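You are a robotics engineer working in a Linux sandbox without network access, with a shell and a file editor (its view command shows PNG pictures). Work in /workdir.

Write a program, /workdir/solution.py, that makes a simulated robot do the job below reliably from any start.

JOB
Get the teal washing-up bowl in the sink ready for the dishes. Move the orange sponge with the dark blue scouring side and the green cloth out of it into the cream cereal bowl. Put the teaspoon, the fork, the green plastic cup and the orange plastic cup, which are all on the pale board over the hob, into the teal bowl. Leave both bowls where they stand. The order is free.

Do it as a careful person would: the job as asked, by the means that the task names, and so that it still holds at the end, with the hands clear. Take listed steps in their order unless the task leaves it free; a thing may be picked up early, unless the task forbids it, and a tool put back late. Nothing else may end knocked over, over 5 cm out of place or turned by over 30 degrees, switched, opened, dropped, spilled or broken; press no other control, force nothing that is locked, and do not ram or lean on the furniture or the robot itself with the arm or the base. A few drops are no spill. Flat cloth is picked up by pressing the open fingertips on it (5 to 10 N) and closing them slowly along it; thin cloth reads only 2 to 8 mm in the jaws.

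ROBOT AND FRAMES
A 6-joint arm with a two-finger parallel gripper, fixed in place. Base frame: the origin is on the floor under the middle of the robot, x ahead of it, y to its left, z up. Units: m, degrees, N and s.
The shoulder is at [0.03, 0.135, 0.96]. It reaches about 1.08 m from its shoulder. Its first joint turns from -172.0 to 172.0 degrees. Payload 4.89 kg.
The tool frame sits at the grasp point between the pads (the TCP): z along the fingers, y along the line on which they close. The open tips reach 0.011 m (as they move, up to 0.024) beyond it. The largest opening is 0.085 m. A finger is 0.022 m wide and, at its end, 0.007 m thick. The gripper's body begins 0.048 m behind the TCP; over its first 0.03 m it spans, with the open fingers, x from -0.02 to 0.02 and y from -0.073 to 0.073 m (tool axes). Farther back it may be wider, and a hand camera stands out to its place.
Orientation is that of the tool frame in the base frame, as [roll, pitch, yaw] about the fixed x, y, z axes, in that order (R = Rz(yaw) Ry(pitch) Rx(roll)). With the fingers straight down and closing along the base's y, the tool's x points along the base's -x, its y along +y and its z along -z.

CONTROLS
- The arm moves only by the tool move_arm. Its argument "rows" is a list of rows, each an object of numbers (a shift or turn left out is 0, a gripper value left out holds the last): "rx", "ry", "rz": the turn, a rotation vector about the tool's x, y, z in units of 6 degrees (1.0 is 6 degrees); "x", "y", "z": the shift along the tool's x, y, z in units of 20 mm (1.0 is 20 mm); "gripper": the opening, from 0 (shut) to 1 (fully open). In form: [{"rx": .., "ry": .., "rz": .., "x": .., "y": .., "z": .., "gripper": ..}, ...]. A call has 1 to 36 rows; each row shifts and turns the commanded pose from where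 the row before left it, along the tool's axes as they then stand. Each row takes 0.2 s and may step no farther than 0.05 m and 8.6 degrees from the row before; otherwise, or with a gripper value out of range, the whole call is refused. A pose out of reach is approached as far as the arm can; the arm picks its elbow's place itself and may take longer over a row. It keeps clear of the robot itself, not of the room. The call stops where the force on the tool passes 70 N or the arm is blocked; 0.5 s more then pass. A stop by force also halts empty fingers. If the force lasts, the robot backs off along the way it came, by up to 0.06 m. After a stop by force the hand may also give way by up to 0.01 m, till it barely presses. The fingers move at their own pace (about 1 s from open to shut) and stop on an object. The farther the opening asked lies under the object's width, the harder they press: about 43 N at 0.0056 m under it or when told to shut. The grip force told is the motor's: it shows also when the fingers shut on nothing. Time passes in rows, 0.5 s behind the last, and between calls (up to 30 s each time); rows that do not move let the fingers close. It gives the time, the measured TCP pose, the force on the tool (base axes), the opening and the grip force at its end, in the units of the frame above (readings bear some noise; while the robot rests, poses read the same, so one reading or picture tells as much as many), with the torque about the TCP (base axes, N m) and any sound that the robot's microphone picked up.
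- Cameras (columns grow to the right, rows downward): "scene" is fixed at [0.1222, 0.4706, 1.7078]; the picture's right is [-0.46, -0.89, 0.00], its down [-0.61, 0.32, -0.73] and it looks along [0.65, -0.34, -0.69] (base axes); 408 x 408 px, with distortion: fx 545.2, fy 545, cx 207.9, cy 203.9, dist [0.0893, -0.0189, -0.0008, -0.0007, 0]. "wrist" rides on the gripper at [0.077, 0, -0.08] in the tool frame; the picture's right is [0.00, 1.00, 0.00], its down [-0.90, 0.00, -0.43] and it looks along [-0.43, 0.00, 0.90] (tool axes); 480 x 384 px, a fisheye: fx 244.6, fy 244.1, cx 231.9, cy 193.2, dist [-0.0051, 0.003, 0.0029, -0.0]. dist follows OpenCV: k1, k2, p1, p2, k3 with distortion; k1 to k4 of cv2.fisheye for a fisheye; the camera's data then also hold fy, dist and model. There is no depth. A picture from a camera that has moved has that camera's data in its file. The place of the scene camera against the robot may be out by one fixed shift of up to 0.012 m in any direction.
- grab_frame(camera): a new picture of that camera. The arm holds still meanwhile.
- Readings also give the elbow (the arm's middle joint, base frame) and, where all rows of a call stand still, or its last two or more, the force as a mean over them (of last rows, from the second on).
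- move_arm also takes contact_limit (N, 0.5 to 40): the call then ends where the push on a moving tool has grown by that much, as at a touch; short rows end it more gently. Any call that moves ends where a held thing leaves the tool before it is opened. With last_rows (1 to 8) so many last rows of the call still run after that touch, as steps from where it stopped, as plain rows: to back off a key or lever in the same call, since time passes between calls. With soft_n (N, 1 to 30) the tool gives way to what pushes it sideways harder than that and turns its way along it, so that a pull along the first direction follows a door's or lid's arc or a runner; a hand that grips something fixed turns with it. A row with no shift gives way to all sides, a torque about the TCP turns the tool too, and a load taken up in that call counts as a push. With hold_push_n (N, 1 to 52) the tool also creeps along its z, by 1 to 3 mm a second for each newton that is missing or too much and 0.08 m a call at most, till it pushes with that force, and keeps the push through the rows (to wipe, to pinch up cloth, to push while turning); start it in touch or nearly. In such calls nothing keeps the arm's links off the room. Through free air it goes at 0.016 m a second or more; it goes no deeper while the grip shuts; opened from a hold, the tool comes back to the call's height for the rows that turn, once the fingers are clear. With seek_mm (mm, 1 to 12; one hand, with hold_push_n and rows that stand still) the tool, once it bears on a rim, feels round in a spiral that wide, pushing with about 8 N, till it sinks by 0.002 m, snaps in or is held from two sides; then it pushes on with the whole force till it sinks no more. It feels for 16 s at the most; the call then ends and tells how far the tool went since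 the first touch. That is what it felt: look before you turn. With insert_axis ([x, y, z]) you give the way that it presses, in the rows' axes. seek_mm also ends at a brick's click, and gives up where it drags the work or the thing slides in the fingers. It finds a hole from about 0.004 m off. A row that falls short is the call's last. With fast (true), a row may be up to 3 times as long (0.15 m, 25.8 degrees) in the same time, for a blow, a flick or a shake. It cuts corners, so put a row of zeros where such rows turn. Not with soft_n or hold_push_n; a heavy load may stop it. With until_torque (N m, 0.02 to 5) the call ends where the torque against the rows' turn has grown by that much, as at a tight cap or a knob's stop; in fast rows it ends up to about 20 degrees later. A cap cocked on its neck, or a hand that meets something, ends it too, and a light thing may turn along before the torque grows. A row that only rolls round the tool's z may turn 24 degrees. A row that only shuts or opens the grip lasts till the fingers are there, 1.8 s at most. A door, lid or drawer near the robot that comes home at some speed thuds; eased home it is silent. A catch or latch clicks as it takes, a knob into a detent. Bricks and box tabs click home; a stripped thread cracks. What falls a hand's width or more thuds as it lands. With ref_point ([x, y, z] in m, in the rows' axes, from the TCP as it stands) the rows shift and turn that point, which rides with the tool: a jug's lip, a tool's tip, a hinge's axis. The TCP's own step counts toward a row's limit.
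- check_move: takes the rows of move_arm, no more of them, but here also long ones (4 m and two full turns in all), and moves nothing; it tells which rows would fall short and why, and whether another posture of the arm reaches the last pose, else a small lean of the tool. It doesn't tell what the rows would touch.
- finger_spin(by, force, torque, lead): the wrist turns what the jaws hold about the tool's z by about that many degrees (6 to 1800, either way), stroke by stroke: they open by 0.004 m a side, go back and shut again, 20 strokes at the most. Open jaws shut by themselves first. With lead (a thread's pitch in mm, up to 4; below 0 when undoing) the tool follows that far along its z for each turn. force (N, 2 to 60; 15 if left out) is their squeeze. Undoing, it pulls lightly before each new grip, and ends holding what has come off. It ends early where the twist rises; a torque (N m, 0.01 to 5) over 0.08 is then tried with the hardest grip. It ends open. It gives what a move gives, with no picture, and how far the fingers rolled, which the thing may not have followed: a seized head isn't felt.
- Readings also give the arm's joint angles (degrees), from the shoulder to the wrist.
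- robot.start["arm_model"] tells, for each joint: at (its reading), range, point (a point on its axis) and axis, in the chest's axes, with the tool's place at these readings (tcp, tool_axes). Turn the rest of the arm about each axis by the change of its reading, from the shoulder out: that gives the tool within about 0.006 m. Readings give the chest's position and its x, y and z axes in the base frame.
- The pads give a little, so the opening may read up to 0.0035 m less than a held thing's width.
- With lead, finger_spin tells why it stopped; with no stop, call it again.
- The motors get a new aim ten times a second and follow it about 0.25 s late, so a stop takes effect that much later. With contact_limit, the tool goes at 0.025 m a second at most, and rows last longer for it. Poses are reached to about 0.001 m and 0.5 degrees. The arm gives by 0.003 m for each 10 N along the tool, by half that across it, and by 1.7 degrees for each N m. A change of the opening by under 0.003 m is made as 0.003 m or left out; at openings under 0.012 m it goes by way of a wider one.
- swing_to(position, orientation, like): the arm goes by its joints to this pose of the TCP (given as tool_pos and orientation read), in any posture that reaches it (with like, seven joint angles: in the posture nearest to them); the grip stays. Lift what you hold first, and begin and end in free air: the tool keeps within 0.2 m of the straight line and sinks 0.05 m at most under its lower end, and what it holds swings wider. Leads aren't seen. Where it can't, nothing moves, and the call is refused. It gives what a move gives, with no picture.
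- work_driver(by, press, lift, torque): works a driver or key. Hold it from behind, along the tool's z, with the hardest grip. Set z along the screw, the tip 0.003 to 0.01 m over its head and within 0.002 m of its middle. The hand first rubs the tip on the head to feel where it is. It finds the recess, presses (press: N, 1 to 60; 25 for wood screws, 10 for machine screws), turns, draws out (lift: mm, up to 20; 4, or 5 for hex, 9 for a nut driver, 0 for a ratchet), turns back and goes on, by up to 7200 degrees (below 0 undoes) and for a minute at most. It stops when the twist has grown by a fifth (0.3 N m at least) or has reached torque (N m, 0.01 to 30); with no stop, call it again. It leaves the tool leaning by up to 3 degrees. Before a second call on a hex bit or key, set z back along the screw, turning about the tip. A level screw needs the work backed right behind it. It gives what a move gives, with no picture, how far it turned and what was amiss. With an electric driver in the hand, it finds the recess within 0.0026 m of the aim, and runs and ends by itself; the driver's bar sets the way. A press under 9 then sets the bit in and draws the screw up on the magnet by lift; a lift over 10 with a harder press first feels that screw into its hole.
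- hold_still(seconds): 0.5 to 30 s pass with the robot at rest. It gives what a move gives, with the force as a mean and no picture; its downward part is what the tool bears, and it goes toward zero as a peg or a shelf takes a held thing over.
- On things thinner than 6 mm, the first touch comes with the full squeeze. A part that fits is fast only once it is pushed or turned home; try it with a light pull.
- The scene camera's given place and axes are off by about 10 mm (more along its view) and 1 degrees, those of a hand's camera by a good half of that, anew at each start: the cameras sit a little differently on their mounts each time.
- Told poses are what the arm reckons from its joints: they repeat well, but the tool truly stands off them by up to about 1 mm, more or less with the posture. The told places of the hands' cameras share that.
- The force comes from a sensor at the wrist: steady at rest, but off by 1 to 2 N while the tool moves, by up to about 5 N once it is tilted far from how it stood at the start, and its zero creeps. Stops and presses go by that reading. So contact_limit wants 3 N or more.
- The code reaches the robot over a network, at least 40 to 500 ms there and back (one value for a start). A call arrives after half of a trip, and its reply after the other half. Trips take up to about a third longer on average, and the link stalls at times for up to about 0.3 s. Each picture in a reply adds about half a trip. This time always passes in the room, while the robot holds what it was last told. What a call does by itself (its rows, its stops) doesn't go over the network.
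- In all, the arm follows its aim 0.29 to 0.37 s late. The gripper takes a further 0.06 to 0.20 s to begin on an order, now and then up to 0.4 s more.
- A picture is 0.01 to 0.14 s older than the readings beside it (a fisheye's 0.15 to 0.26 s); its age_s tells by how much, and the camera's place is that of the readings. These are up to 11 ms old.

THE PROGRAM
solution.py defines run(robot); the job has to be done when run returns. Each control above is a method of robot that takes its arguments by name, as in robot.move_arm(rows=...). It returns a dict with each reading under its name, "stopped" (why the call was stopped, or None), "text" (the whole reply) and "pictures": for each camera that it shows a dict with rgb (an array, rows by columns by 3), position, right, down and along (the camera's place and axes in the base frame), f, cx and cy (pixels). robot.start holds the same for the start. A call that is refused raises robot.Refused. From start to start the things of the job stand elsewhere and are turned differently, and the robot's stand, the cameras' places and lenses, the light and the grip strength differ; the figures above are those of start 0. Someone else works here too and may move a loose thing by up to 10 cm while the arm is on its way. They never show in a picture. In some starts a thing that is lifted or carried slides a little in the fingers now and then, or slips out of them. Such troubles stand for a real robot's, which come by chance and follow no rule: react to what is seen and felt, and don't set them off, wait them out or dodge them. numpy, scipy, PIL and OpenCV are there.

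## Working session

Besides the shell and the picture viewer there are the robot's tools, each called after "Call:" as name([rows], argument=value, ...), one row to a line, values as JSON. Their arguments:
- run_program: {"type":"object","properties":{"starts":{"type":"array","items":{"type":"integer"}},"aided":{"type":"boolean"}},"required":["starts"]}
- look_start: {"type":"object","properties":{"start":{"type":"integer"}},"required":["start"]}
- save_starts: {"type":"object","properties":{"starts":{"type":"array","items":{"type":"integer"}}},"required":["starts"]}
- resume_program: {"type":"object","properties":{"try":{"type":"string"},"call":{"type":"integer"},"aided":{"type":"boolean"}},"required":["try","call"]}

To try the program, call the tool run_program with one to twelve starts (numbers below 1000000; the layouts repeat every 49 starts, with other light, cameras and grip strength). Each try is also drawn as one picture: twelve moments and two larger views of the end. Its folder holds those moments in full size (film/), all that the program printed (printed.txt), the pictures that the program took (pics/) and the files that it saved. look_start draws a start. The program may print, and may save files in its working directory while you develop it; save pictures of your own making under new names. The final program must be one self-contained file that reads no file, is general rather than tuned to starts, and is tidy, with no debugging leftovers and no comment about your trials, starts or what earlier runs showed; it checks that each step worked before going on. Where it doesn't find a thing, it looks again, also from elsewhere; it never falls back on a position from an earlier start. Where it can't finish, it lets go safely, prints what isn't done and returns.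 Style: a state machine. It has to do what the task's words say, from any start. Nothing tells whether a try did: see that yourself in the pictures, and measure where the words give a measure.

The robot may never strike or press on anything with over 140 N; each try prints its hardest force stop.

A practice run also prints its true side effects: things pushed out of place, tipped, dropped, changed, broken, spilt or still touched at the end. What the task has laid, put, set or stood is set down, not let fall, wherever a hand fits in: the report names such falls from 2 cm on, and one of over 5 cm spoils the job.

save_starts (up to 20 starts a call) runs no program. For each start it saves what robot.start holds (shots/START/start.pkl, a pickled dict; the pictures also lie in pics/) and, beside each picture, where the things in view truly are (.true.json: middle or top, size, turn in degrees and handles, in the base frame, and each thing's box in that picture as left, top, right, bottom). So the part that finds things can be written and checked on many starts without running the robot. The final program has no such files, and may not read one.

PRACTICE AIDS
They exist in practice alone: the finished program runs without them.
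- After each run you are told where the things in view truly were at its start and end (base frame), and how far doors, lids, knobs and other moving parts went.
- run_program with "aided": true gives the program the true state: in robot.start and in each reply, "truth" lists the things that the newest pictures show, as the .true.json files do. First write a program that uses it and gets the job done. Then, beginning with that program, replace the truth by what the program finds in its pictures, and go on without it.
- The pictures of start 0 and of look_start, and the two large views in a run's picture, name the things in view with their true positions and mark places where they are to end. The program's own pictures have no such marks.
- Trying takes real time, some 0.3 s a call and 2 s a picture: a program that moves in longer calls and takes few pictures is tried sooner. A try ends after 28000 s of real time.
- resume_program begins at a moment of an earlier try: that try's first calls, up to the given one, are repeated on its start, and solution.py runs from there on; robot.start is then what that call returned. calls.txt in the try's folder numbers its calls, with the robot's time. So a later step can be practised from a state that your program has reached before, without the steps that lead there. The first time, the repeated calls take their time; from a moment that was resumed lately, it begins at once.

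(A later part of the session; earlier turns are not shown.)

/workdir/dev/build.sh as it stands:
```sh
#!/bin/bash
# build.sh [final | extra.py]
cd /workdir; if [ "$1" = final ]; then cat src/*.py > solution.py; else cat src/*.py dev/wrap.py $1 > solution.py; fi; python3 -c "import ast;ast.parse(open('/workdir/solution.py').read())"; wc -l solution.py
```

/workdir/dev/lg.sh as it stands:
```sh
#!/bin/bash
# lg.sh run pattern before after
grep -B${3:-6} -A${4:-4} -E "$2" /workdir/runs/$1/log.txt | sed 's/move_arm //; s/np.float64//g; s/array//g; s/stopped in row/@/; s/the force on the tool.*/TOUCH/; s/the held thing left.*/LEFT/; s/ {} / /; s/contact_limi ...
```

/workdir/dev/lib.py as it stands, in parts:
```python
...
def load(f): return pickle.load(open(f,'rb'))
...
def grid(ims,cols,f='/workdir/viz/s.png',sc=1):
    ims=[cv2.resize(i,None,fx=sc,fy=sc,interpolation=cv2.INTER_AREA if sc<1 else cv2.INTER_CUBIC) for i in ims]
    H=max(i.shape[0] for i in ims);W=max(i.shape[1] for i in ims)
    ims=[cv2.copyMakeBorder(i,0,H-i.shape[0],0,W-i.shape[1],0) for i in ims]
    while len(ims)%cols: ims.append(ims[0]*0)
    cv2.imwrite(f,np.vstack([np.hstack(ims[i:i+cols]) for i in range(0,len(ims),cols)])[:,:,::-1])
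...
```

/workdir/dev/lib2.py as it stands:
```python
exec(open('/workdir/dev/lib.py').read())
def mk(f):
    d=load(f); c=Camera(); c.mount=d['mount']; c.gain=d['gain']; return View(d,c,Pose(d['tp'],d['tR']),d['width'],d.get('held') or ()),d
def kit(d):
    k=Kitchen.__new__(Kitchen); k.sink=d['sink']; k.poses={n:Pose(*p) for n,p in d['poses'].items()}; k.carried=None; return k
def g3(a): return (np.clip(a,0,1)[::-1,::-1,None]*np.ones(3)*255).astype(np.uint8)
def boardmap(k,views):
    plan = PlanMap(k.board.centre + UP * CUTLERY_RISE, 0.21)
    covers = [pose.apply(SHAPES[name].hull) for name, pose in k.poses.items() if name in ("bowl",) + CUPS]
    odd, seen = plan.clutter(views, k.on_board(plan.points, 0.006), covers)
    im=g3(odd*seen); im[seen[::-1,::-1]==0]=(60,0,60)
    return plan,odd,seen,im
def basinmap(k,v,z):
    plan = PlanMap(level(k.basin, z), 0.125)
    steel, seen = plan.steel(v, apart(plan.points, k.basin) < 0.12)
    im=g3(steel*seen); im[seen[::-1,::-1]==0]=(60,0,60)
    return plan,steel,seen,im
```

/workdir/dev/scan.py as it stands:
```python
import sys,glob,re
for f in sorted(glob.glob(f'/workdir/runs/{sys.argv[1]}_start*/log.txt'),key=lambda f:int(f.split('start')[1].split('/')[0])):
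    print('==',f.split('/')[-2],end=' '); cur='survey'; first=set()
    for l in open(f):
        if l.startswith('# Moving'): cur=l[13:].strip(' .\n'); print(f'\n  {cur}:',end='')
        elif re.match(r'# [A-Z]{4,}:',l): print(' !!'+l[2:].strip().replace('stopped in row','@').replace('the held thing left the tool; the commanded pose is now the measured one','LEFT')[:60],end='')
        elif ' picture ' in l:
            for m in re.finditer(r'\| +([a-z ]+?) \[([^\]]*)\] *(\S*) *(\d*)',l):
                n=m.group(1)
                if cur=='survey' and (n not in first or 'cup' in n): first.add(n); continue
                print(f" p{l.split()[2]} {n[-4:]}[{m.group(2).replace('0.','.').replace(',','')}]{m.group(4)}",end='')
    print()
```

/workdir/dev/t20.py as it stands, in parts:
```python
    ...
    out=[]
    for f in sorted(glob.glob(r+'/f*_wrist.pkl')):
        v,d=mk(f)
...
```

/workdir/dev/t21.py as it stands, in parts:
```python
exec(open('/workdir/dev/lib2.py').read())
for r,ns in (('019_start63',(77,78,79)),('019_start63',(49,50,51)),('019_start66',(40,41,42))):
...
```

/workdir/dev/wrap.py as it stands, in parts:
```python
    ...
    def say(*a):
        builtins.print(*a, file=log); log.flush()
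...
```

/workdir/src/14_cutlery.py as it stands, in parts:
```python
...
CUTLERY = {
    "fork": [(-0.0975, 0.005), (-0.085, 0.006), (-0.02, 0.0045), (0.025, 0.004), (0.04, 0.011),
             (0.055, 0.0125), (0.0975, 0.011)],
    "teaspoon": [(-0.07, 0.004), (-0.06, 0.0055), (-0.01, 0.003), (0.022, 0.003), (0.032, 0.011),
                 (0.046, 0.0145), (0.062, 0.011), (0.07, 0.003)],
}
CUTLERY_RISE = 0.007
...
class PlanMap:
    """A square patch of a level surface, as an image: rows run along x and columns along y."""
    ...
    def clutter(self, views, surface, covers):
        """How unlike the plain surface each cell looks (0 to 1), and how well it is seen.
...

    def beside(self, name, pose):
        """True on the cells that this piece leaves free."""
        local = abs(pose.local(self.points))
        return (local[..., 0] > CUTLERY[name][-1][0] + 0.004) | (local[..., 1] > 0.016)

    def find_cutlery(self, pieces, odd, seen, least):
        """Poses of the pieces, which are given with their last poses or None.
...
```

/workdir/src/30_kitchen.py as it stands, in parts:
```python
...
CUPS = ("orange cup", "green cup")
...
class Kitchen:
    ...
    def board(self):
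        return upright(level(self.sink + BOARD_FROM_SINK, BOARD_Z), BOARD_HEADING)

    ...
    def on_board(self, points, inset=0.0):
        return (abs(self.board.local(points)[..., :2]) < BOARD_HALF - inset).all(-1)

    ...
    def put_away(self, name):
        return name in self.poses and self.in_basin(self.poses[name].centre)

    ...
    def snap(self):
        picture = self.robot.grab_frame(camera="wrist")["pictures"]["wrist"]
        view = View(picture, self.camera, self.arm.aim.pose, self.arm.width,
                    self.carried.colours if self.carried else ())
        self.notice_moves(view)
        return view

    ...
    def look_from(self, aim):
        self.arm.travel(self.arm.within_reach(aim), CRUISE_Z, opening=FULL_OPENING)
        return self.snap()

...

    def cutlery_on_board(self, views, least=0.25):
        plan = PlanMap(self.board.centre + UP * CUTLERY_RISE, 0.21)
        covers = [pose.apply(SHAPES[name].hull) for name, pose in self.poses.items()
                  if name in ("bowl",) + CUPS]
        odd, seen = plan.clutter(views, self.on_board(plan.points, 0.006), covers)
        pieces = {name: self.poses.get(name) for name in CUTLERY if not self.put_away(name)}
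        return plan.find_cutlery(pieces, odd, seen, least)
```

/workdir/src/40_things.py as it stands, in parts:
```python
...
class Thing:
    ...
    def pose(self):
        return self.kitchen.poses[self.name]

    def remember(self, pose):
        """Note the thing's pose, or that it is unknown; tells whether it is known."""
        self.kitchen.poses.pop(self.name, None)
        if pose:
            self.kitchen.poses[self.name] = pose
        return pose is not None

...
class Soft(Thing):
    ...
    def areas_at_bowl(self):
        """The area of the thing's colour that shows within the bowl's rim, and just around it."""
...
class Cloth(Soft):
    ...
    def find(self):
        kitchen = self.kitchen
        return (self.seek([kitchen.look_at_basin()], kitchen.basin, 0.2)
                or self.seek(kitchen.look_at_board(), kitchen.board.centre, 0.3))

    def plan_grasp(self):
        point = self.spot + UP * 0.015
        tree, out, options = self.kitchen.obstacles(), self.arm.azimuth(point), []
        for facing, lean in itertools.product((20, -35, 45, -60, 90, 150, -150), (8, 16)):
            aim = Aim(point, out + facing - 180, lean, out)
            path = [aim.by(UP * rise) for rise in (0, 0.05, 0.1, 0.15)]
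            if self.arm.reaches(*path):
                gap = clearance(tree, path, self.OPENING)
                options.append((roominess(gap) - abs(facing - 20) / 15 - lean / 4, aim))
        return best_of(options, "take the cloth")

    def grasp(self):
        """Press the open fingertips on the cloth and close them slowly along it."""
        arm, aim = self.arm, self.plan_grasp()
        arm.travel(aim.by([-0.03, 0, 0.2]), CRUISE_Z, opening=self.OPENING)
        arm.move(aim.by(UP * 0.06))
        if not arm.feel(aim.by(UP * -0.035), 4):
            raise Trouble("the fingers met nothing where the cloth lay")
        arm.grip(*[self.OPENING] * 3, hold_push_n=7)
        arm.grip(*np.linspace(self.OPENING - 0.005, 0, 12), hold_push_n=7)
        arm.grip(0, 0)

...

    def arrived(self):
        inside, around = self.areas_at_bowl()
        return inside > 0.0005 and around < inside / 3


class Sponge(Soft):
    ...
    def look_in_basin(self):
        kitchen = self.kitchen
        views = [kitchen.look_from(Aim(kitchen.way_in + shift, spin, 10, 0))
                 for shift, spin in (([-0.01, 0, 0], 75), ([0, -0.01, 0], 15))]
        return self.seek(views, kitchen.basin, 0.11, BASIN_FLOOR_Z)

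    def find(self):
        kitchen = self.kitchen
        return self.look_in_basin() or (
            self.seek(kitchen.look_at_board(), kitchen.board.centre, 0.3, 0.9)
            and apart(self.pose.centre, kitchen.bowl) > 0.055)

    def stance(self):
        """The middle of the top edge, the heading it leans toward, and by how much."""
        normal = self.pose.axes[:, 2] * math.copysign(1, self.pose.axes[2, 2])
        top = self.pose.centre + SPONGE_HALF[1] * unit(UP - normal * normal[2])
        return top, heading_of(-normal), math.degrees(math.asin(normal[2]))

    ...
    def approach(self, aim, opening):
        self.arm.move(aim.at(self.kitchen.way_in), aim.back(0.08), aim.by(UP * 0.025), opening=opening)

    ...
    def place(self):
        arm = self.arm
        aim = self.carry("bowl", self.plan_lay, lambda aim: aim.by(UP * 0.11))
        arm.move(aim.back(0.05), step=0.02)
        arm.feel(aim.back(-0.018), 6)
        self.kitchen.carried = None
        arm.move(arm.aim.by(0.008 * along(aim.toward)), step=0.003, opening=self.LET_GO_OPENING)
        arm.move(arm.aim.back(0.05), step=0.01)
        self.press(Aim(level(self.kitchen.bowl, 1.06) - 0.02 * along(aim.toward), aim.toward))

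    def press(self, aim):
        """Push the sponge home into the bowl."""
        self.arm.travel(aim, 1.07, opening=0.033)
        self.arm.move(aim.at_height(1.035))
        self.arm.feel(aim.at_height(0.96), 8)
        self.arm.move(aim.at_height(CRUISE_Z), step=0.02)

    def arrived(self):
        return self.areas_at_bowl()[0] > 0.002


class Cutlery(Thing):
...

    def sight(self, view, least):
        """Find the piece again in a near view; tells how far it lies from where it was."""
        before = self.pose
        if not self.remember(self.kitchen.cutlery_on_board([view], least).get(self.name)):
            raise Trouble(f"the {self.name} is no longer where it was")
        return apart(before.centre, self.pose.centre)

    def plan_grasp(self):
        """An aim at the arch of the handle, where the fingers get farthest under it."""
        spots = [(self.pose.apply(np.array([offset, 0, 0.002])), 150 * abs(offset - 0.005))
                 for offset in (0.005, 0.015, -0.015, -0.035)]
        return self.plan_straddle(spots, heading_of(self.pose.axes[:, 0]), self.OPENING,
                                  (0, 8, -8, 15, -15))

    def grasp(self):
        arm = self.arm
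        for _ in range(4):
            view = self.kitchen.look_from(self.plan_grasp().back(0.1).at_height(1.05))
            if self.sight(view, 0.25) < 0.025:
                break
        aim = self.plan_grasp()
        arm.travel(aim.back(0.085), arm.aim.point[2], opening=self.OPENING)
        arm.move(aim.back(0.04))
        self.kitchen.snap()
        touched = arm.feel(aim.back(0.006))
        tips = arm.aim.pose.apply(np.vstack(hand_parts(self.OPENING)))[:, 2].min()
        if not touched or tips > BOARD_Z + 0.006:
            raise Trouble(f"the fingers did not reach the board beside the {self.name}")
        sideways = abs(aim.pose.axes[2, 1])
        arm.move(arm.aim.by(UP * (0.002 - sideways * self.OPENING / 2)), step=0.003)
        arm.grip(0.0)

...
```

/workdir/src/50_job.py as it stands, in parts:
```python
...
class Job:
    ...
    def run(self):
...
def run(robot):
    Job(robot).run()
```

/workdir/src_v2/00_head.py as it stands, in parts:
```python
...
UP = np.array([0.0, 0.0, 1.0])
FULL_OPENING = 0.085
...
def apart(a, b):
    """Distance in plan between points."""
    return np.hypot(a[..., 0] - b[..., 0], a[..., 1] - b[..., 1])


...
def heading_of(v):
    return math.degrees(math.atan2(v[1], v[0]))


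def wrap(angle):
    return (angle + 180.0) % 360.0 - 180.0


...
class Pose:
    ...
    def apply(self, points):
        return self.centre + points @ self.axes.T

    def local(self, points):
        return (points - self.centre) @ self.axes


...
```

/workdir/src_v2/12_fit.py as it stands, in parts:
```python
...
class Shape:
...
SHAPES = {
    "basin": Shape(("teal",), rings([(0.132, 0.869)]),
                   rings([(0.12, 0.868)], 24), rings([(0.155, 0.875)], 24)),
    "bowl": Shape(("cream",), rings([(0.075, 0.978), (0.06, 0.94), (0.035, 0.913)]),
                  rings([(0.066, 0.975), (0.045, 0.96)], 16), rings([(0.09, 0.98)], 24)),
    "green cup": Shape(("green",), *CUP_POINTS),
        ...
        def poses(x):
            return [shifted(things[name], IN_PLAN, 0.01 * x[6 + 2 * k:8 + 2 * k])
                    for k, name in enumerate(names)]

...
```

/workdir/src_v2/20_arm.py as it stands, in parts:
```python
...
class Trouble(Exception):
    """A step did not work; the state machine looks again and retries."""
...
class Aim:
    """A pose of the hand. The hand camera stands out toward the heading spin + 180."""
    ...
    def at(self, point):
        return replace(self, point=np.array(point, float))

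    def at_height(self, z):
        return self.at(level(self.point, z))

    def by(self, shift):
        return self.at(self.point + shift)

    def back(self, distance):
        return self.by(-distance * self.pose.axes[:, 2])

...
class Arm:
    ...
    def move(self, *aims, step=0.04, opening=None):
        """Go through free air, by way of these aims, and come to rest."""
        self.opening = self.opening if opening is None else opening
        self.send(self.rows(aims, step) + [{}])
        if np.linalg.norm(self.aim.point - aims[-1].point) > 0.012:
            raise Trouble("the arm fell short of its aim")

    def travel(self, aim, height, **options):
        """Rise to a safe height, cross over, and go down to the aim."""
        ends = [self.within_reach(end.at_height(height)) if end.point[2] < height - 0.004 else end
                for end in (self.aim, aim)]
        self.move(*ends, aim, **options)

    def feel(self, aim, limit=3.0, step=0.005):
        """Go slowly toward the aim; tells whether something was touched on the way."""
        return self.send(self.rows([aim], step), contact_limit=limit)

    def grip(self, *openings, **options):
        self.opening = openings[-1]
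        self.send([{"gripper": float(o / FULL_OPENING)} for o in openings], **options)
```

```bash
cd /workdir && for s in 21 23 25 26; do echo == $s; dev/lg.sh 025_start$s 'GRASP:' 10 5 | grep -vE "^# Moving|GRASP" | cut -c1-140; done; for s in 89 26 21; do echo == $s;  dev/lg.sh 025_start$s 'Moving the teaspoon' 11 0 | head -11| cut -c1-200; done
```

```text
== 21
64 32 t 154.7 [0.7314, 0.2764, 1.0501] F [0.2, -0.2, -0.7] w 0.0853 0.0  
65 picture 17 wrist
66 5 t 158.6 [0.7331, 0.2771, 1.0067] F [-0.1, -0.5, 0.0] w 0.0243 0.0  
67 3 t 159.9 [0.7324, 0.2775, 0.9604] F [-0.4, -0.3, 0.2] w 0.0243 0.1  
68 picture 18 wrist | spoon [0.674, 0.3, 0.919] 43.0 18
69 7 {'cl': 3.0} t 162.4 [0.7325, 0.2776, 0.9355] F [0.0, 0.4, -0.1] w 0.0243 0.1 @ 7: TOUCH
70 2 t 163.6 [0.7325, 0.2776, 0.9374] F [-0.9, 0.0, -1.0] w 0.0243 0.0  
71 1 t 165.0 [0.7325, 0.2776, 0.9374] F [-0.8, -0.1, -1.1] w 0.0 31.6  
# grip teaspoon [0.7325 0.2776 0.9374] 34 0 124 pose (([0.7283, 0.2745, 0.919 ]), 34)
72 11 t 168.0 [0.7322, 0.2776, 1.1193] F [0.1, 0.3, -1.0] w 0.0 31.8  
73 31 t 176.2 [0.7014, 0.0907, 1.1406] F [-0.5, 0.2, -1.0] w 0.0848 0.0  
74 picture 19 wrist
75 8 t 179.0 [0.7253, 0.2727, 1.1403] F [-0.5, -0.3, -1.0] w 0.0848 0.1  
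== 23
64 9 t 150.2 [0.7184, 0.2804, 1.0494] F [0.3, -0.2, 0.1] w 0.0853 0.0  
65 picture 17 wrist
66 5 t 154.3 [0.7189, 0.2801, 1.0061] F [0.2, -0.1, 0.5] w 0.0244 0.0  
67 3 t 155.7 [0.7184, 0.2804, 0.9607] F [0.4, -0.7, 0.5] w 0.0244 0.1  
68 picture 18 wrist | spoon [0.779, 0.278, 0.919] -146.0 13
69 7 {'cl': 3.0} t 158.1 [0.7191, 0.2802, 0.9358] F [0.6, -0.2, 1.2] w 0.0244 0.1 @ 7: TOUCH
70 2 t 159.2 [0.719, 0.2802, 0.9379] F [-0.1, -0.7, -0.2] w 0.0244 0.1  
71 1 t 160.8 [0.719, 0.2803, 0.9379] F [0.3, -0.9, 0.1] w 0.0 24.8  
# grip teaspoon [0.719  0.2803 0.9379] -151 0 119 pose (([0.723 , 0.2826, 0.919 ]), -151)
72 11 t 163.9 [0.7187, 0.2798, 1.12] F [0.3, -0.5, -0.9] w 0.0 25.4  
73 8 t 167.5 [0.7001, 0.0902, 1.1398] F [0.5, -0.1, -0.4] w 0.0853 0.0  
74 picture 19 wrist
75 8 t 170.2 [0.7221, 0.2713, 1.1399] F [0.6, -1.3, 0.6] w 0.0853 0.1  
== 25
64 10 t 143.5 [0.7063, 0.259, 1.0496] F [1.5, 0.9, 0.5] w 0.0852 0.0  
65 picture 17 wrist
66 5 t 147.1 [0.7079, 0.2604, 1.0058] F [0.8, -0.2, 0.8] w 0.0236 0.0  
67 3 t 148.3 [0.708, 0.2608, 0.9616] F [0.7, -0.5, 1.4] w 0.0236 0.0  
68 picture 18 wrist | spoon [0.8, 0.263, 0.919] -127.0 13
69 7 {'cl': 3.0} t 150.6 [0.7081, 0.2607, 0.9351] F [0.9, 0.2, 1.7] w 0.0236 0.0 @ 7: TOUCH
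70 2 t 151.7 [0.7078, 0.2605, 0.9372] F [0.7, -0.5, 0.2] w 0.0236 0.0  
71 1 t 153.0 [0.7078, 0.2605, 0.9372] F [0.6, -0.5, 0.0] w 0.0 30.7  
# grip teaspoon [0.7078 0.2605 0.9372] -137 0 133 pose (([0.7114, 0.2637, 0.919 ]), -137)
72 11 t 155.9 [0.7074, 0.2597, 1.1194] F [0.1, -0.2, 0.5] w 0.0 30.9  
73 10 t 159.8 [0.7489, 0.0881, 1.1404] F [0.5, -0.4, 0.5] w 0.0848 0.0  
74 picture 19 wrist | spoon [0.807, 0.263, 0.919] -128.0 13
75 8 t 162.3 [0.7728, 0.2704, 1.1394] F [0.5, -0.4, 0.7] w 0.0848 0.0  
== 26
81 26 t 222.6 [0.7326, 0.4683, 1.0512] F [0.3, 0.9, 0.7] w 0.0852 0.0  
82 picture 21 wrist
83 5 t 226.5 [0.7233, 0.4719, 1.0063] F [0.0, 0.6, 0.7] w 0.0244 0.1  
84 3 t 228.2 [0.7229, 0.4719, 0.961] F [-0.2, 0.7, 0.9] w 0.0244 0.2  
85 picture 22 wrist | fork [0.661, 0.468, 0.923] 163.0 0
86 7 {'cl': 3.0} t 231.1 [0.7231, 0.4718, 0.941] F [0.8, 0.8, 2.5] w 0.0244 0.0 @ 6: TOUCH
87 2 t 232.6 [0.7232, 0.472, 0.943] F [0.1, 0.6, 0.6] w 0.0244 0.0  
88 1 t 234.2 [0.7233, 0.472, 0.943] F [-0.1, 0.6, 0.3] w 0.0 27.9  
# grip fork [0.7233 0.472  0.943 ] -22 0 -112 pose (([0.7276, 0.4704, 0.919 ]), 158)
89 11 t 237.4 [0.7145, 0.466, 1.12] F [0.2, 0.5, 0.1] w 0.0 27.9  
90 23 t 244.2 [0.7023, 0.186, 1.1387] F [-1.2, 0.8, 1.8] w 0.0848 0.0  
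91 picture 23 wrist
92 8 t 247.5 [0.7251, 0.3689, 1.1412] F [-0.5, 0.8, 1.5] w 0.0848 0.0  
== 89
52 5 t 116.2 [0.6687, 0.1715, 1.0485] F [1.2, -0.7, 0.5] w 0.0137 10.8  
53 14 {'cl': 6} t 119.9 [0.6668, 0.1889, 0.9835] F [1.8, -3.3, 3.0] w 0.0137 10.7  
54 4 t 121.6 [0.6662, 0.1969, 0.9829] F [1.6, -3.4, 2.8] w 0.0374 0.7  
55 6 t 123.7 [0.6663, 0.1845, 1.0303] F [1.6, -0.6, -0.3] w 0.0359 0.0  
56 17 t 128.0 [0.6683, 0.2068, 1.0597] F [-0.4, -0.3, 0.6] w 0.0333 0.1  
57 2 t 129.3 [0.6678, 0.2072, 1.0355] F [-0.3, 0.1, 0.2] w 0.0333 0.0  
58 16 {'cl': 8} t 132.9 [0.6681, 0.2077, 0.9829] F [-0.1, 0.9, 5.3] w 0.0333 0.1 @ 15: TOUCH
59 6 t 135.0 [0.6668, 0.2062, 1.0776] F [-0.2, 0.3, -0.4] w 0.0333 0.0  
60 36 t 143.9 [0.6359, 0.1909, 1.1206] F [0.6, -0.8, -0.2] w 0.0851 0.1  
61 1 t 145.0 [0.6359, 0.191, 1.1205] F [0.8, -0.9, 0.1] w 0.0851 0.2  
62 picture 16 wrist | sponge [0.663, 0.22, 0.957]   | bowl [0.665, 0.234, 0.946] -105.0 0 | cloth [0.679, 0.266, 0.98]  
== 26
52 5 t 131.2 [0.6919, 0.1764, 1.0479] F [0.5, 1.0, 0.6] w 0.0127 12.8  
53 14 {'cl': 6} t 135.1 [0.6912, 0.1939, 0.984] F [1.0, -1.5, 3.2] w 0.0127 12.2  
54 4 t 137.0 [0.6917, 0.2013, 0.9835] F [0.7, -1.9, 2.6] w 0.036 0.6  
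55 6 t 139.2 [0.6917, 0.1888, 1.0319] F [0.7, 1.0, -0.2] w 0.0356 0.1  
56 17 t 143.6 [0.6917, 0.2108, 1.0599] F [0.1, 0.5, 0.6] w 0.0328 0.0  
57 2 t 145.0 [0.6925, 0.2116, 1.035] F [-0.1, 0.5, 1.6] w 0.0328 0.1  
58 16 {'cl': 8} t 149.3 [0.6932, 0.2115, 0.9758] F [-1.4, 0.5, 5.8] w 0.0328 0.0 @ 16: TOUCH
59 7 t 151.7 [0.6923, 0.2111, 1.078] F [-0.3, 0.8, -0.1] w 0.0328 0.1  
60 36 t 160.7 [0.66, 0.1941, 1.1199] F [-0.9, 0.9, 0.9] w 0.0852 0.1  
61 1 t 161.9 [0.66, 0.1942, 1.1197] F [-0.9, 0.5, 0.8] w 0.0852 0.1  
62 picture 16 wrist | sponge [0.692, 0.23, 0.956]   | bowl [0.688, 0.238, 0.946] -92.0 0 | cloth [0.699, 0.276, 0.985]  
== 21
53 5 t 118.7 [0.7137, 0.0572, 1.0478] F [0.2, -0.4, -1.3] w 0.0119 13.7  
54 14 {'cl': 6} t 122.2 [0.7136, 0.0739, 0.9842] F [0.3, -3.0, 3.1] w 0.0119 12.8  
55 4 t 123.8 [0.7135, 0.0819, 0.9841] F [0.3, -2.9, 2.4] w 0.0365 0.4  
56 7 t 126.0 [0.7135, 0.0699, 1.0315] F [0.2, -0.5, -1.1] w 0.0359 0.0  
57 17 t 130.3 [0.7138, 0.0914, 1.0602] F [0.1, 0.0, 0.3] w 0.0327 0.1  
58 2 t 131.5 [0.7133, 0.0921, 1.0344] F [-0.2, 0.0, -0.6] w 0.0332 0.0  
59 15 {'cl': 8} t 135.0 [0.7134, 0.093, 0.9816] F [-0.2, 1.7, 4.0] w 0.0327 0.0 @ 14: TOUCH
60 6 t 137.0 [0.7133, 0.0911, 1.0781] F [-0.2, 0.1, -0.6] w 0.0332 0.1  
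61 36 t 145.8 [0.6794, 0.0813, 1.1197] F [0.3, 0.1, -1.3] w 0.0853 0.0  
62 2 t 147.0 [0.6794, 0.0814, 1.1197] F [0.2, 0.0, -1.2] w 0.0853 0.0  
63 picture 16 wrist | sponge [0.709, 0.083, 0.97]   | cloth [0.716, 0.14, 0.971]  
```

```bash
cd /workdir && cat > dev/t22.py <<'EOF'
exec(open('/workdir/dev/lib2.py').read())
ims=[]
for r in sorted(glob.glob('/workdir/runs/025_start*')):
    for f in sorted(glob.glob(r+'/f*_wrist.pkl')):
        v,d=mk(f)
        if d['held'] or not .02<d['width']<.03 or d['tp'][2]>1: continue
        k=kit(d); name=min((n for n in CUTLERY if n in k.poses),key=lambda n:apart(k.poses[n].centre,d['tp']))
        T=[t for t in d['truth'] if t['name']==name]
        plan,odd,seen,im=boardmap(k,[v]); old=k.poses[name]
        sc,p=plan.find(name,odd,seen); got=k.cutlery_on_board([v],.12).get(name)
        print(f[-24:-10],name[:4],'moved',T and apart(np.array(T[0]['centre']),old.centre).round(3),'score %.2f'%sc,'dist',apart(p.centre,old.centre).round(3),'deal',got and (old.local(got.centre)[:2].round(3), round(wrap(heading_of(got.axes[:,0])-heading_of(old.axes[:,0])))))
        if f[-24:-10] in sys.argv or (T and apart(np.array(T[0]['centre']),old.centre)>.02) or '63' in r: ims+=[cv2.resize(d['rgb'],None,fx=.73,fy=.73,interpolation=cv2.INTER_AREA),im]
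grid(ims,4)
EOF
python3 dev/t22.py
```

```text
25_start21/f18 teas moved 0.06 score 0.56 dist 0.058 deal (array([-0.029,  0.05 ]), 9)
25_start21/f23 teas moved 0.002 score 0.45 dist 0.001 deal (array([ 0.001, -0.001]), -3)
25_start21/f27 fork moved 0.006 score 0.53 dist 0.005 deal (array([0.004, 0.004]), -3)
25_start23/f18 teas moved 0.056 score 0.54 dist 0.103 deal (array([-0.051,  0.028]), 8)
25_start23/f23 teas moved 0.001 score 0.51 dist 0.002 deal (array([0.002, 0.   ]), -1)
25_start23/f27 fork moved 0.006 score 0.43 dist 0.004 deal (array([ 0.003, -0.003]), 3)
25_start24/f18 teas moved 0.002 score 0.46 dist 0.003 deal (array([0.002, 0.002]), -177)
25_start24/f22 fork moved 0.002 score 0.39 dist 0.001 deal (array([-0.001,  0.   ]), 1)
25_start25/f18 teas moved 0.089 score 0.55 dist 0.053 deal (array([-0.037,  0.037]), 9)
25_start25/f23 teas moved 0.004 score 0.50 dist 0.0 deal (array([0., 0.]), 0)
25_start25/f27 fork moved 0.009 score 0.44 dist 0.011 deal (array([0.011, 0.   ]), 178)
25_start26/f18 teas moved 0.002 score 0.51 dist 0.094 deal (array([0.   , 0.001]), 0)
25_start26/f22 fork moved 0.067 score 0.38 dist 0.048 deal (array([0.042, 0.024]), 6)
25_start26/f27 fork moved 0.005 score 0.53 dist 0.008 deal (array([0.008, 0.001]), -179)
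25_start32/f18 teas moved 0.004 score 0.47 dist 0.001 deal (array([-0.001, -0.   ]), 1)
25_start32/f22 fork moved 0.002 score 0.46 dist 0.002 deal (array([-0.002, -0.001]), 0)
25_start63/f18 teas moved 0.002 score 0.42 dist 0.03 deal (array([0.01 , 0.067]), -167)
25_start63/f22 fork moved 0.019 score 0.40 dist 0.003 deal (array([0.003, 0.002]), -1)
25_start89/f18 teas moved 0.004 score 0.42 dist 0.138 deal (array([0., 0.]), 2)
25_start89/f22 fork moved 0.003 score 0.37 dist 0.003 deal (array([0.001, 0.003]), -179)
```

View /workdir/viz/s.png

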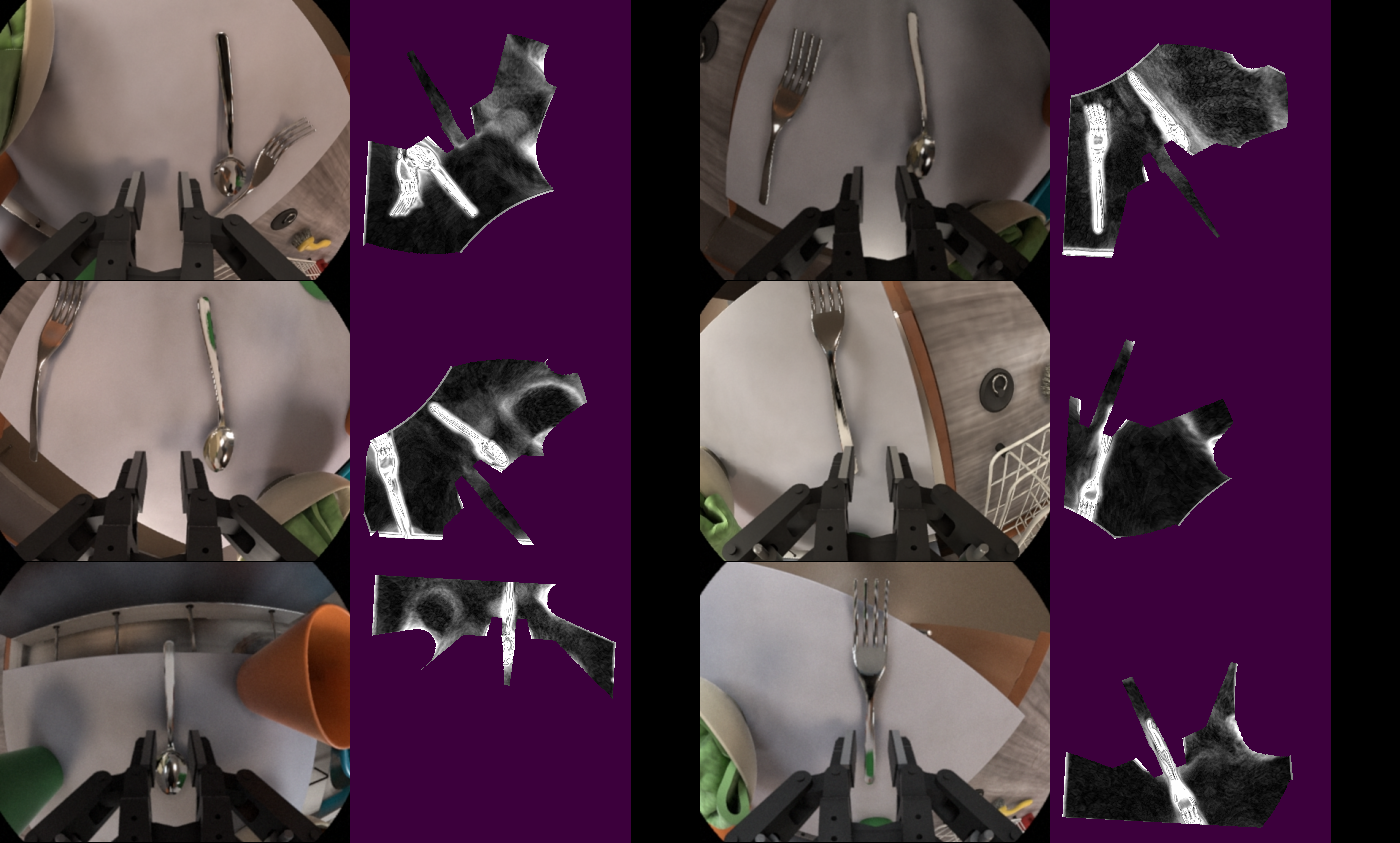

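```bash
cd /workdir && python3 - <<'EOF'
def rep(a,b,n=1):
    global s
    assert s.count(a)==n,(a,s.count(a)); s=s.replace(a,b)
p='src/14_cutlery.py'; s=open(p).read()
rep('''    def beside(self, name, pose):''','''    def faintest(self, name, pose, odd, seen):
        """The least clutter on any stretch of the piece that is seen; low if it has gone."""
        x, y, _ = np.moveaxis(pose.local(self.points), -1, 0)
        stretches = [odd[(abs(x - middle) < 0.008) & (abs(y) < 0.006) & (seen > 0)]
                     for middle in np.linspace(-1, 1, 7) * (CUTLERY[name][-1][0] - 0.02)]
        return min((cells.mean() for cells in stretches if len(cells) > 50), default=1.0)

    def beside(self, name, pose):''')
open(p,'w').write(s)
p='src/30_kitchen.py'; s=open(p).read()
a=s.index('    def cutlery_on_board')
s=s[:a]+'''    def board_clutter(self, views):
        plan = PlanMap(self.board.centre + UP * CUTLERY_RISE, 0.21)
        covers = [pose.apply(SHAPES[name].hull) for name, pose in self.poses.items()
                  if name in ("bowl",) + CUPS]
        return plan, *plan.clutter(views, self.on_board(plan.points, 0.006), covers)

    def cutlery_on_board(self, views):
        plan, odd, seen = self.board_clutter(views)
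        pieces = {name: self.poses.get(name) for name in CUTLERY if not self.put_away(name)}
        return plan.find_cutlery(pieces, odd, seen, 0.25)


'''
open(p,'w').write(s)
p='src/40_things.py'; s=open(p).read()
a=s.index('        self.press(Aim(level'); b=s.index('''    def arrived(self):
        return self.areas_at_bowl()[0]''')
s=s[:a]+'\n'+s[b:]
a=s.index('    def sight(self, view, least)'); b=s.index('''    def plan_grasp(self):
        """An aim at the arch''')
s=s[:a]+s[b:]
a=s.index('''    def grasp(self):
        arm = self.arm
        for _ in range(4):
            view = self.kitchen.look_from(self.plan_grasp().back(0.1)'''); b=s.index("        touched = arm.feel(aim.back(0.006))")
s=s[:a]+'''    def approach(self):
        """Bring the fingers close over the piece, watching it on the way. Gives the aim."""
        kitchen, arm = self.kitchen, self.arm
        for _ in range(4):
            before = self.pose
            view = kitchen.look_from(self.plan_grasp().back(0.1).at_height(1.05))
            if not self.remember(kitchen.cutlery_on_board([view]).get(self.name)):
                raise Trouble(f"the {self.name} is no longer where it was")
            if apart(before.centre, self.pose.centre) < 0.025:
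                break
        aim = self.plan_grasp()
        arm.travel(aim.back(0.085), arm.aim.point[2], opening=self.OPENING)
        arm.move(aim.back(0.04))
        plan, odd, seen = kitchen.board_clutter([kitchen.snap()])
        if plan.faintest(self.name, self.pose, odd, seen) < 0.35:
            raise Trouble(f"the {self.name} is no longer under the fingers")
        return aim

    def grasp(self):
        arm, aim = self.arm, self.approach()
'''+s[b:]
open(p,'w').write(s)
EOF
cat > dev/t22.py <<'EOF'
exec(open('/workdir/dev/lib2.py').read())
for r in sorted(glob.glob(f'/workdir/runs/{sys.argv[1]}_start*')):
    print(r[-8:],end=' ')
    for f in sorted(glob.glob(r+'/f*_wrist.pkl')):
        v,d=mk(f)
        if d['held'] or not .02<d['width']<.03 or d['tp'][2]>1: continue
        k=kit(d); name=min((n for n in CUTLERY if n in k.poses),key=lambda n:apart(k.poses[n].centre,d['tp']))
        T=[t for t in d['truth'] or [] if t['name']==name]
        plan,odd,seen=k.board_clutter([v]); old=k.poses[name]
        print('|',f[-13:-10],name[:4],T and apart(np.array(T[0]['centre']),old.centre).round(3),'%.2f'%plan.faintest(name,old,odd,seen),end=' ')
    print()
EOF
python3 dev/t22.py 025
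```

```text
_start21 | f18 teas 0.06 0.07 | f23 teas 0.002 0.82 | f27 fork 0.006 0.65 
_start23 | f18 teas 0.056 0.11 | f23 teas 0.001 0.80 | f27 fork 0.006 0.75 
_start24 | f18 teas 0.002 0.76 | f22 fork 0.002 0.69 
_start25 | f18 teas 0.089 0.07 | f23 teas 0.004 0.69 | f27 fork 0.009 0.72 
_start26 | f18 teas 0.002 0.66 | f22 fork 0.067 0.05 | f27 fork 0.005 0.82 
_start32 | f18 teas 0.004 0.64 | f22 fork 0.002 0.74 
_start63 | f18 teas 0.002 0.69 | f22 fork 0.019 0.45 
_start89 | f18 teas 0.004 0.68 | f22 fork 0.003 0.69 
```

```bash
cd /workdir && sed -i 's/self.pose, odd, seen) < 0.35:/self.pose, odd, seen) < 0.27:/' src/40_things.py && cat > dev/x4.py <<'EOF'


def experiment(job):
    V = int(os.getcwd().split('start')[-1]) % 4
    say('# variant', V)
    T = {t.name: t for t in job.things}
    job.things = [[T['green cup']], [T['orange cup']], [T['cloth'], T['sponge']], [T['cloth'], T['sponge']]][V]
    if V < 2:   # the basin is not emptied here, so stop before placing
        pass
    victim = job.things[-1]
    first = [True]
    old = victim.lift
    def lift():
        old()
        if first[0]:
            first[0] = False
            arm = job.arm
            if V < 2: arm.move(arm.aim.by(UP * 0.045), step=0.02)
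            arm.grip(FULL_OPENING); arm.grip(FULL_OPENING, FULL_OPENING); arm.grip(0.0)
    victim.lift = lift
    if V < 2:
        def clear():
            pass
        job.things = [T['cloth'], T['sponge']] + job.things
    else:
        def grasp():
            s, arm, k = victim, job.arm, job.kitchen
            top, heading, tilt = s.stance()
            say('# tilt', tilt, s.pose.centre)
            if tilt < 40: return Sponge.grasp(s)
            for opening, force, shut in (((0.04, 10, 0.015), (0.06, 18, 0.03), (0.05, 28, 0.01)) if V == 2 else ((0.025, 15, 0.0), (0.07, 10, 0.03), (0.045, 20, 0.0))):
                aim = Aim(s.pose.centre + UP * 0.03, heading_of(s.pose.axes[:, 0]) % 90 - 45 + 0, 0, 0)
                aim = replace(aim, spin=(heading_of(s.pose.axes[:, 0]) + 45) % 90 - 45)
                s.approach(aim, opening)
                arm.feel(aim.by(UP * -0.03), 4)
                arm.grip(*[opening] * 6, hold_push_n=force)
                arm.grip(*np.linspace(opening - 0.004, shut, 10), hold_push_n=force)
                arm.grip(shut, shut)
                arm.move(arm.aim.by(UP * 0.04), step=0.01)
                k.snap()
                say('#T', [t for t in job.box['truth'] if 'sponge' in t['name']])
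                arm.grip(0.06)
                arm.move(aim.at(k.way_in))
                s.look_in_basin()
            raise SystemError('end')
        victim.grasp = grasp
    job.run()
EOF
dev/build.sh dev/x4.py
```

```text
1570 solution.py
```

Call:
run_program(starts=[28,29,30,27], aided=true)

```text
start 28: the program ran to its end; ended at 207 s after 103 calls; force stops 0; side effects: none; picture: runs/026_start28/film.png
truly, at the start (base frame, m): scouring sponge middle [0.845, -0.229, 0.819]; cereal bowl middle [0.689, 0.155, 0.946], turned 173.0 degrees; microfibre cloth middle [0.824, -0.138, 0.792], its own corners [[0.768, -0.074, 0.842], [0.739, -0.21, 0.805], [0.875, -0.146, 0.812], [0.897, -0.11, 0.824]], 41% lying open; teaspoon middle [0.653, 0.331, 0.919], turned -176.0 degrees; washing-up bowl middle [0.816, -0.16, 0.824], turned -87.0 degrees; fork middle [0.69, 0.42, 0.923], turned 0.0 degrees; plastic cup middle [0.846, 0.16, 0.962], turned -165.0 degrees; plastic cup middle [0.89, 0.271, 0.962], turned -89.0 degrees
truly, at the end (base frame, m): scouring sponge middle [0.688, 0.127, 0.971]; cereal bowl middle [0.689, 0.159, 0.946], turned 173.0 degrees; microfibre cloth middle [0.693, 0.181, 0.966], its own corners [[0.664, 0.207, 0.944], [0.682, 0.137, 0.924], [0.731, 0.201, 0.952], [0.682, 0.214, 0.945]], 16% lying open; teaspoon middle [0.653, 0.331, 0.919], turned -176.0 degrees; washing-up bowl middle [0.816, -0.161, 0.824], turned -87.0 degrees; fork middle [0.69, 0.42, 0.923], turned 0.0 degrees; plastic cup middle [0.846, 0.16, 0.962], turned -165.0 degrees; plastic cup middle [0.86, -0.162, 0.824], turned -152.0 degrees; hob cover board middle [0.737, 0.279, 0.906], turned -93.0 degrees
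truly, parts that move: flame guard turns from 0 (shut) to 94 (open) degrees: 94 at the start, 94 to 94 on the way, 94 at the end; front ring knob turns from 0 (shut) to 150 (open) degrees: 0 at the start, 0 to 0 on the way, 0 at the end; rear ring knob turns from 0 (shut) to 150 (open) degrees: 0 at the start, 0 to 0 on the way, 0 at the end; folding leaf turns from 0 (shut) to 165 (open) degrees: -0 at the start, -0 to -0 on the way, -0 at the end; large ring knob turns from 0 (shut) to 150 (open) degrees: 0 at the start, 0 to 0 on the way, 0 at the end; tap spout turns from 0 (shut) to 90 (open) degrees: 0 at the start, 0 to 0 on the way, 0 at the end; sink plug's pull ring turns from 0 (shut) to 180 (open) degrees: -0 at the start, -0 to -0 on the way, -0 at the end; worktop lid turns from 0 (shut) to 97 (open) degrees: 97 at the start, 97 to 97 on the way, 97 at the end
LIFT: the green cup is not in the hand
The job is done.

start 29: the program ran to its end; ended at 283 s after 158 calls; force stops 0; side effects: none; picture: runs/026_start29/film.png
truly, at the start (base frame, m): scouring sponge middle [0.895, -0.229, 0.819]; cereal bowl middle [0.758, 0.183, 0.946], turned 80.0 degrees; microfibre cloth middle [0.874, -0.138, 0.792], its own corners [[0.818, -0.074, 0.842], [0.789, -0.21, 0.805], [0.925, -0.146, 0.812], [0.947, -0.11, 0.824]], 41% lying open; teaspoon middle [0.671, 0.352, 0.919], turned -8.0 degrees; washing-up bowl middle [0.866, -0.16, 0.824], turned -87.0 degrees; fork middle [0.74, 0.42, 0.923], turned 0.0 degrees; plastic cup middle [0.929, 0.132, 0.962], turned -116.0 degrees; plastic cup middle [0.939, 0.347, 0.962], turned -72.0 degrees
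truly, at the end (base frame, m): scouring sponge middle [0.758, 0.157, 0.973]; cereal bowl middle [0.758, 0.191, 0.946], turned 79.0 degrees; microfibre cloth middle [0.763, 0.214, 0.965], its own corners [[0.738, 0.239, 0.943], [0.749, 0.171, 0.923], [0.781, 0.217, 0.926], [0.768, 0.243, 0.942]], 16% lying open; teaspoon middle [0.671, 0.352, 0.919], turned -8.0 degrees; washing-up bowl middle [0.864, -0.162, 0.824], turned -87.0 degrees; fork middle [0.74, 0.42, 0.923], turned 0.0 degrees; plastic cup middle [1.0, -0.075, 0.879], turned -118.0 degrees; plastic cup middle [0.939, 0.347, 0.962], turned -72.0 degrees; hob cover board middle [0.787, 0.279, 0.906], turned -93.0 degrees
truly, parts that move: flame guard turns from 0 (shut) to 94 (open) degrees: 94 at the start, 94 to 94 on the way, 94 at the end; front ring knob turns from 0 (shut) to 150 (open) degrees: 0 at the start, 0 to 0 on the way, 0 at the end; rear ring knob turns from 0 (shut) to 150 (open) degrees: 0 at the start, 0 to 0 on the way, 0 at the end; folding leaf turns from 0 (shut) to 165 (open) degrees: -0 at the start, -0 to -0 on the way, -0 at the end; large ring knob turns from 0 (shut) to 150 (open) degrees: 0 at the start, 0 to 0 on the way, 0 at the end; sink plug's pull ring turns from 0 (shut) to 180 (open) degrees: -0 at the start, -0 to -0 on the way, -0 at the end; worktop lid turns from 0 (shut) to 97 (open) degrees: 97 at the start, 97 to 97 on the way, 97 at the end; tap spout turns from 0 (shut) to 90 (open) degrees: 0 at the start, 0 to 0 on the way, 0 at the end
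LIFT: the orange cup is not in the hand
VERIFY: the orange cup is not seen in its bowl
VERIFY: the orange cup is not seen in its bowl
VERIFY: the orange cup is not seen in its bowl
VERIFY: the orange cup is not seen in its bowl
VERIFY: the orange cup is not seen in its bowl
VERIFY: the orange cup is not seen in its bowl
VERIFY: the orange cup is not seen in its bowl
VERIFY: the orange cup is not seen in its bowl
Not done, not seen in its bowl: orange cup.

start 30: the program ran to its end; ended at 171 s after 81 calls; force stops 0; side effects: none; picture: runs/026_start30/film.png
truly, at the start (base frame, m): scouring sponge middle [0.895, -0.179, 0.819]; cereal bowl middle [0.715, 0.226, 0.946], turned 36.0 degrees; microfibre cloth middle [0.874, -0.088, 0.792], its own corners [[0.818, -0.024, 0.842], [0.789, -0.16, 0.805], [0.925, -0.096, 0.812], [0.947, -0.06, 0.824]], 41% lying open; teaspoon middle [0.653, 0.384, 0.919], turned 165.0 degrees; washing-up bowl middle [0.866, -0.11, 0.824], turned -87.0 degrees; fork middle [0.816, 0.444, 0.923], turned -114.0 degrees; plastic cup middle [0.918, 0.186, 0.962], turned -148.0 degrees; plastic cup middle [0.938, 0.337, 0.962], turned -31.0 degrees
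truly, at the end (base frame, m): scouring sponge middle [0.714, 0.198, 0.98]; cereal bowl middle [0.719, 0.237, 0.946], turned 36.0 degrees; microfibre cloth middle [0.724, 0.257, 0.959], its own corners [[0.685, 0.232, 0.927], [0.699, 0.224, 0.923], [0.747, 0.275, 0.945], [0.716, 0.259, 0.922]], 18% lying open; teaspoon middle [0.653, 0.384, 0.919], turned 165.0 degrees; washing-up bowl middle [0.866, -0.111, 0.824], turned -87.0 degrees; fork middle [0.816, 0.444, 0.923], turned -114.0 degrees; plastic cup middle [0.918, 0.186, 0.962], turned -148.0 degrees; plastic cup middle [0.938, 0.337, 0.962], turned -31.0 degrees
truly, parts that move: flame guard turns from 0 (shut) to 94 (open) degrees: 94 at the start, 94 to 94 on the way, 94 at the end; rear ring knob turns from 0 (shut) to 150 (open) degrees: 0 at the start, 0 to 0 on the way, 0 at the end; front ring knob turns from 0 (shut) to 150 (open) degrees: 0 at the start, 0 to 0 on the way, 0 at the end; large ring knob turns from 0 (shut) to 150 (open) degrees: 0 at the start, 0 to 0 on the way, 0 at the end; folding leaf turns from 0 (shut) to 165 (open) degrees: -0 at the start, -0 to -0 on the way, -0 at the end; sink plug's pull ring turns from 0 (shut) to 180 (open) degrees: -0 at the start, -0 to -0 on the way, -0 at the end; worktop lid turns from 0 (shut) to 97 (open) degrees: 97 at the start, 97 to 97 on the way, 97 at the end; tap spout turns from 0 (shut) to 90 (open) degrees: 0 at the start, 0 to 0 on the way, 0 at the end
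LIFT: the sponge is not in the hand
The job is done.

start 27: the program ran to its end; ended at 181 s after 82 calls; force stops 0; side effects: none; picture: runs/026_start27/film.png
truly, at the start (base frame, m): scouring sponge middle [0.895, -0.229, 0.819]; cereal bowl middle [0.722, 0.16, 0.946], turned -10.0 degrees; microfibre cloth middle [0.874, -0.138, 0.792], its own corners [[0.818, -0.074, 0.842], [0.789, -0.21, 0.805], [0.925, -0.146, 0.812], [0.947, -0.11, 0.824]], 41% lying open; teaspoon middle [0.691, 0.333, 0.919], turned -139.0 degrees; washing-up bowl middle [0.866, -0.161, 0.824], turned -87.0 degrees; fork middle [0.74, 0.42, 0.923], turned 0.0 degrees; plastic cup middle [0.882, 0.189, 0.962], turned -75.0 degrees; plastic cup middle [0.871, 0.337, 0.962], turned 98.0 degrees
truly, at the end (base frame, m): scouring sponge middle [0.73, 0.13, 0.982]; cereal bowl middle [0.723, 0.167, 0.946], turned -9.0 degrees; microfibre cloth middle [0.728, 0.191, 0.961], its own corners [[0.705, 0.194, 0.924], [0.693, 0.167, 0.928], [0.751, 0.145, 0.929], [0.716, 0.211, 0.934]], 17% lying open; teaspoon middle [0.691, 0.333, 0.919], turned -139.0 degrees; washing-up bowl middle [0.866, -0.161, 0.824], turned -87.0 degrees; fork middle [0.74, 0.42, 0.923], turned 0.0 degrees; plastic cup middle [0.882, 0.189, 0.962], turned -75.0 degrees; plastic cup middle [0.871, 0.337, 0.962], turned 98.0 degrees; hob cover board middle [0.787, 0.279, 0.906], turned -93.0 degrees
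truly, parts that move: flame guard turns from 0 (shut) to 94 (open) degrees: 94 at the start, 94 to 94 on the way, 94 at the end; rear ring knob turns from 0 (shut) to 150 (open) degrees: 0 at the start, 0 to 0 on the way, 0 at the end; front ring knob turns from 0 (shut) to 150 (open) degrees: 0 at the start, 0 to 0 on the way, 0 at the end; large ring knob turns from 0 (shut) to 150 (open) degrees: 0 at the start, 0 to 0 on the way, 0 at the end; folding leaf turns from 0 (shut) to 165 (open) degrees: -0 at the start, -0 to -0 on the way, -0 at the end; sink plug's pull ring turns from 0 (shut) to 180 (open) degrees: -0 at the start, -0 to -0 on the way, -0 at the end; tap spout turns from 0 (shut) to 90 (open) degrees: 0 at the start, 0 to 0 on the way, 0 at the end; hot tap turns from 0 (shut) to 120 (open) degrees: 0 at the start, 0 to 0 on the way, 0 at the end
LIFT: the sponge is not in the hand
The job is done.
```

```bash
cd /workdir && python3 dev/scan.py 026 | cut -c1-420; grep -h "# tilt" runs/026*/log.txt; python3 - <<'EOF'
exec(open('/workdir/dev/lib.py').read())
ims=[]
for s in (28,29,30,27):
    L=open(f'/workdir/runs/026_start{s}/log.txt').read().split('# LIFT')[1]
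    n=[l.split()[2] for l in L.split('\n') if ' picture ' in l][0]
    ims+=[load(f'/workdir/runs/026_start{s}/f{int(n):02d}_wrist.pkl')['rgb']]
grid(ims,4,sc=.7)
EOF
```

```text
== 026_start27 
  cloth: p9 loth[.651 .112 1.104] p10 loth[.727 .17 .957]
  sponge: p13 onge[.89 -.216 .82] !!LIFT: the sponge is not in the hand
  sponge: p15 onge[.836 -.162 .82] p17 onge[.728 .128 1.069] p18 onge[.73 .13 .982] p18 loth[.728 .191 .961]
== 026_start28 
  cloth: p9 loth[.619 .104 1.094] p10 loth[.686 .16 .956]
  sponge: p13 onge[.84 -.216 .82] p15 onge[.686 .123 1.07] p16 onge[.688 .127 .971] p16 loth[.693 .181 .966]
  green cup: !!LIFT: the green cup is not in the hand
  green cup: p18 cup[.867 .274 .962]0 p22 cup[.756 -.152 1.02]0 p23 cup[.86 -.162 .824]0
== 026_start29 
  cloth: p9 loth[.683 .131 1.096] p10 loth[.764 .188 .955]
  sponge: p13 onge[.89 -.216 .82] p15 onge[.755 .153 1.072] p16 onge[.758 .157 .973] p16 loth[.763 .214 .965]
  orange cup: !!LIFT: the orange cup is not in the hand
  orange cup: p18 cup[1.0 -.075 .879]66 !!VERIFY: the orange cup is not seen in its bowl
  orange cup: !!VERIFY: the orange cup is not seen in its bowl
  orange cup: !!VERIFY: the orange cup is not seen in its bowl
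  orange cup: !!VERIFY: the orange cup is not seen in its bowl
  orange cup: !!VERIFY: the orange cup is not seen in its bowl
  orange cup: !!VERIFY: the orange cup is not seen in its bowl
  orange cup: !!VERIFY: the orange cup is not seen in its bowl
  orange cup: !!VERIFY: the orange cup is not seen in its bowl
== 026_start30 
  cloth: p9 loth[.647 .175 1.086] p10 bowl[.719 .228 .946]0 p10 loth[.73 .231 .956]
  sponge: p13 onge[.889 -.163 .82] !!LIFT: the sponge is not in the hand
  sponge: p15 onge[.828 -.116 .82] p17 onge[.719 .2 1.061] p18 onge[.714 .198 .98] p18 loth[.724 .257 .959]
# tilt 20.677042614185993 [ 0.8921126  -0.22962136  0.82202736]
# tilt 3.5839562905571207 [ 0.83349605 -0.16421411  0.82412947]
# tilt 21.04073908536922 [ 0.89266911 -0.17941912  0.82138039]
# tilt 5.113440926814436 [ 0.82223314 -0.1158834   0.83120299]
```

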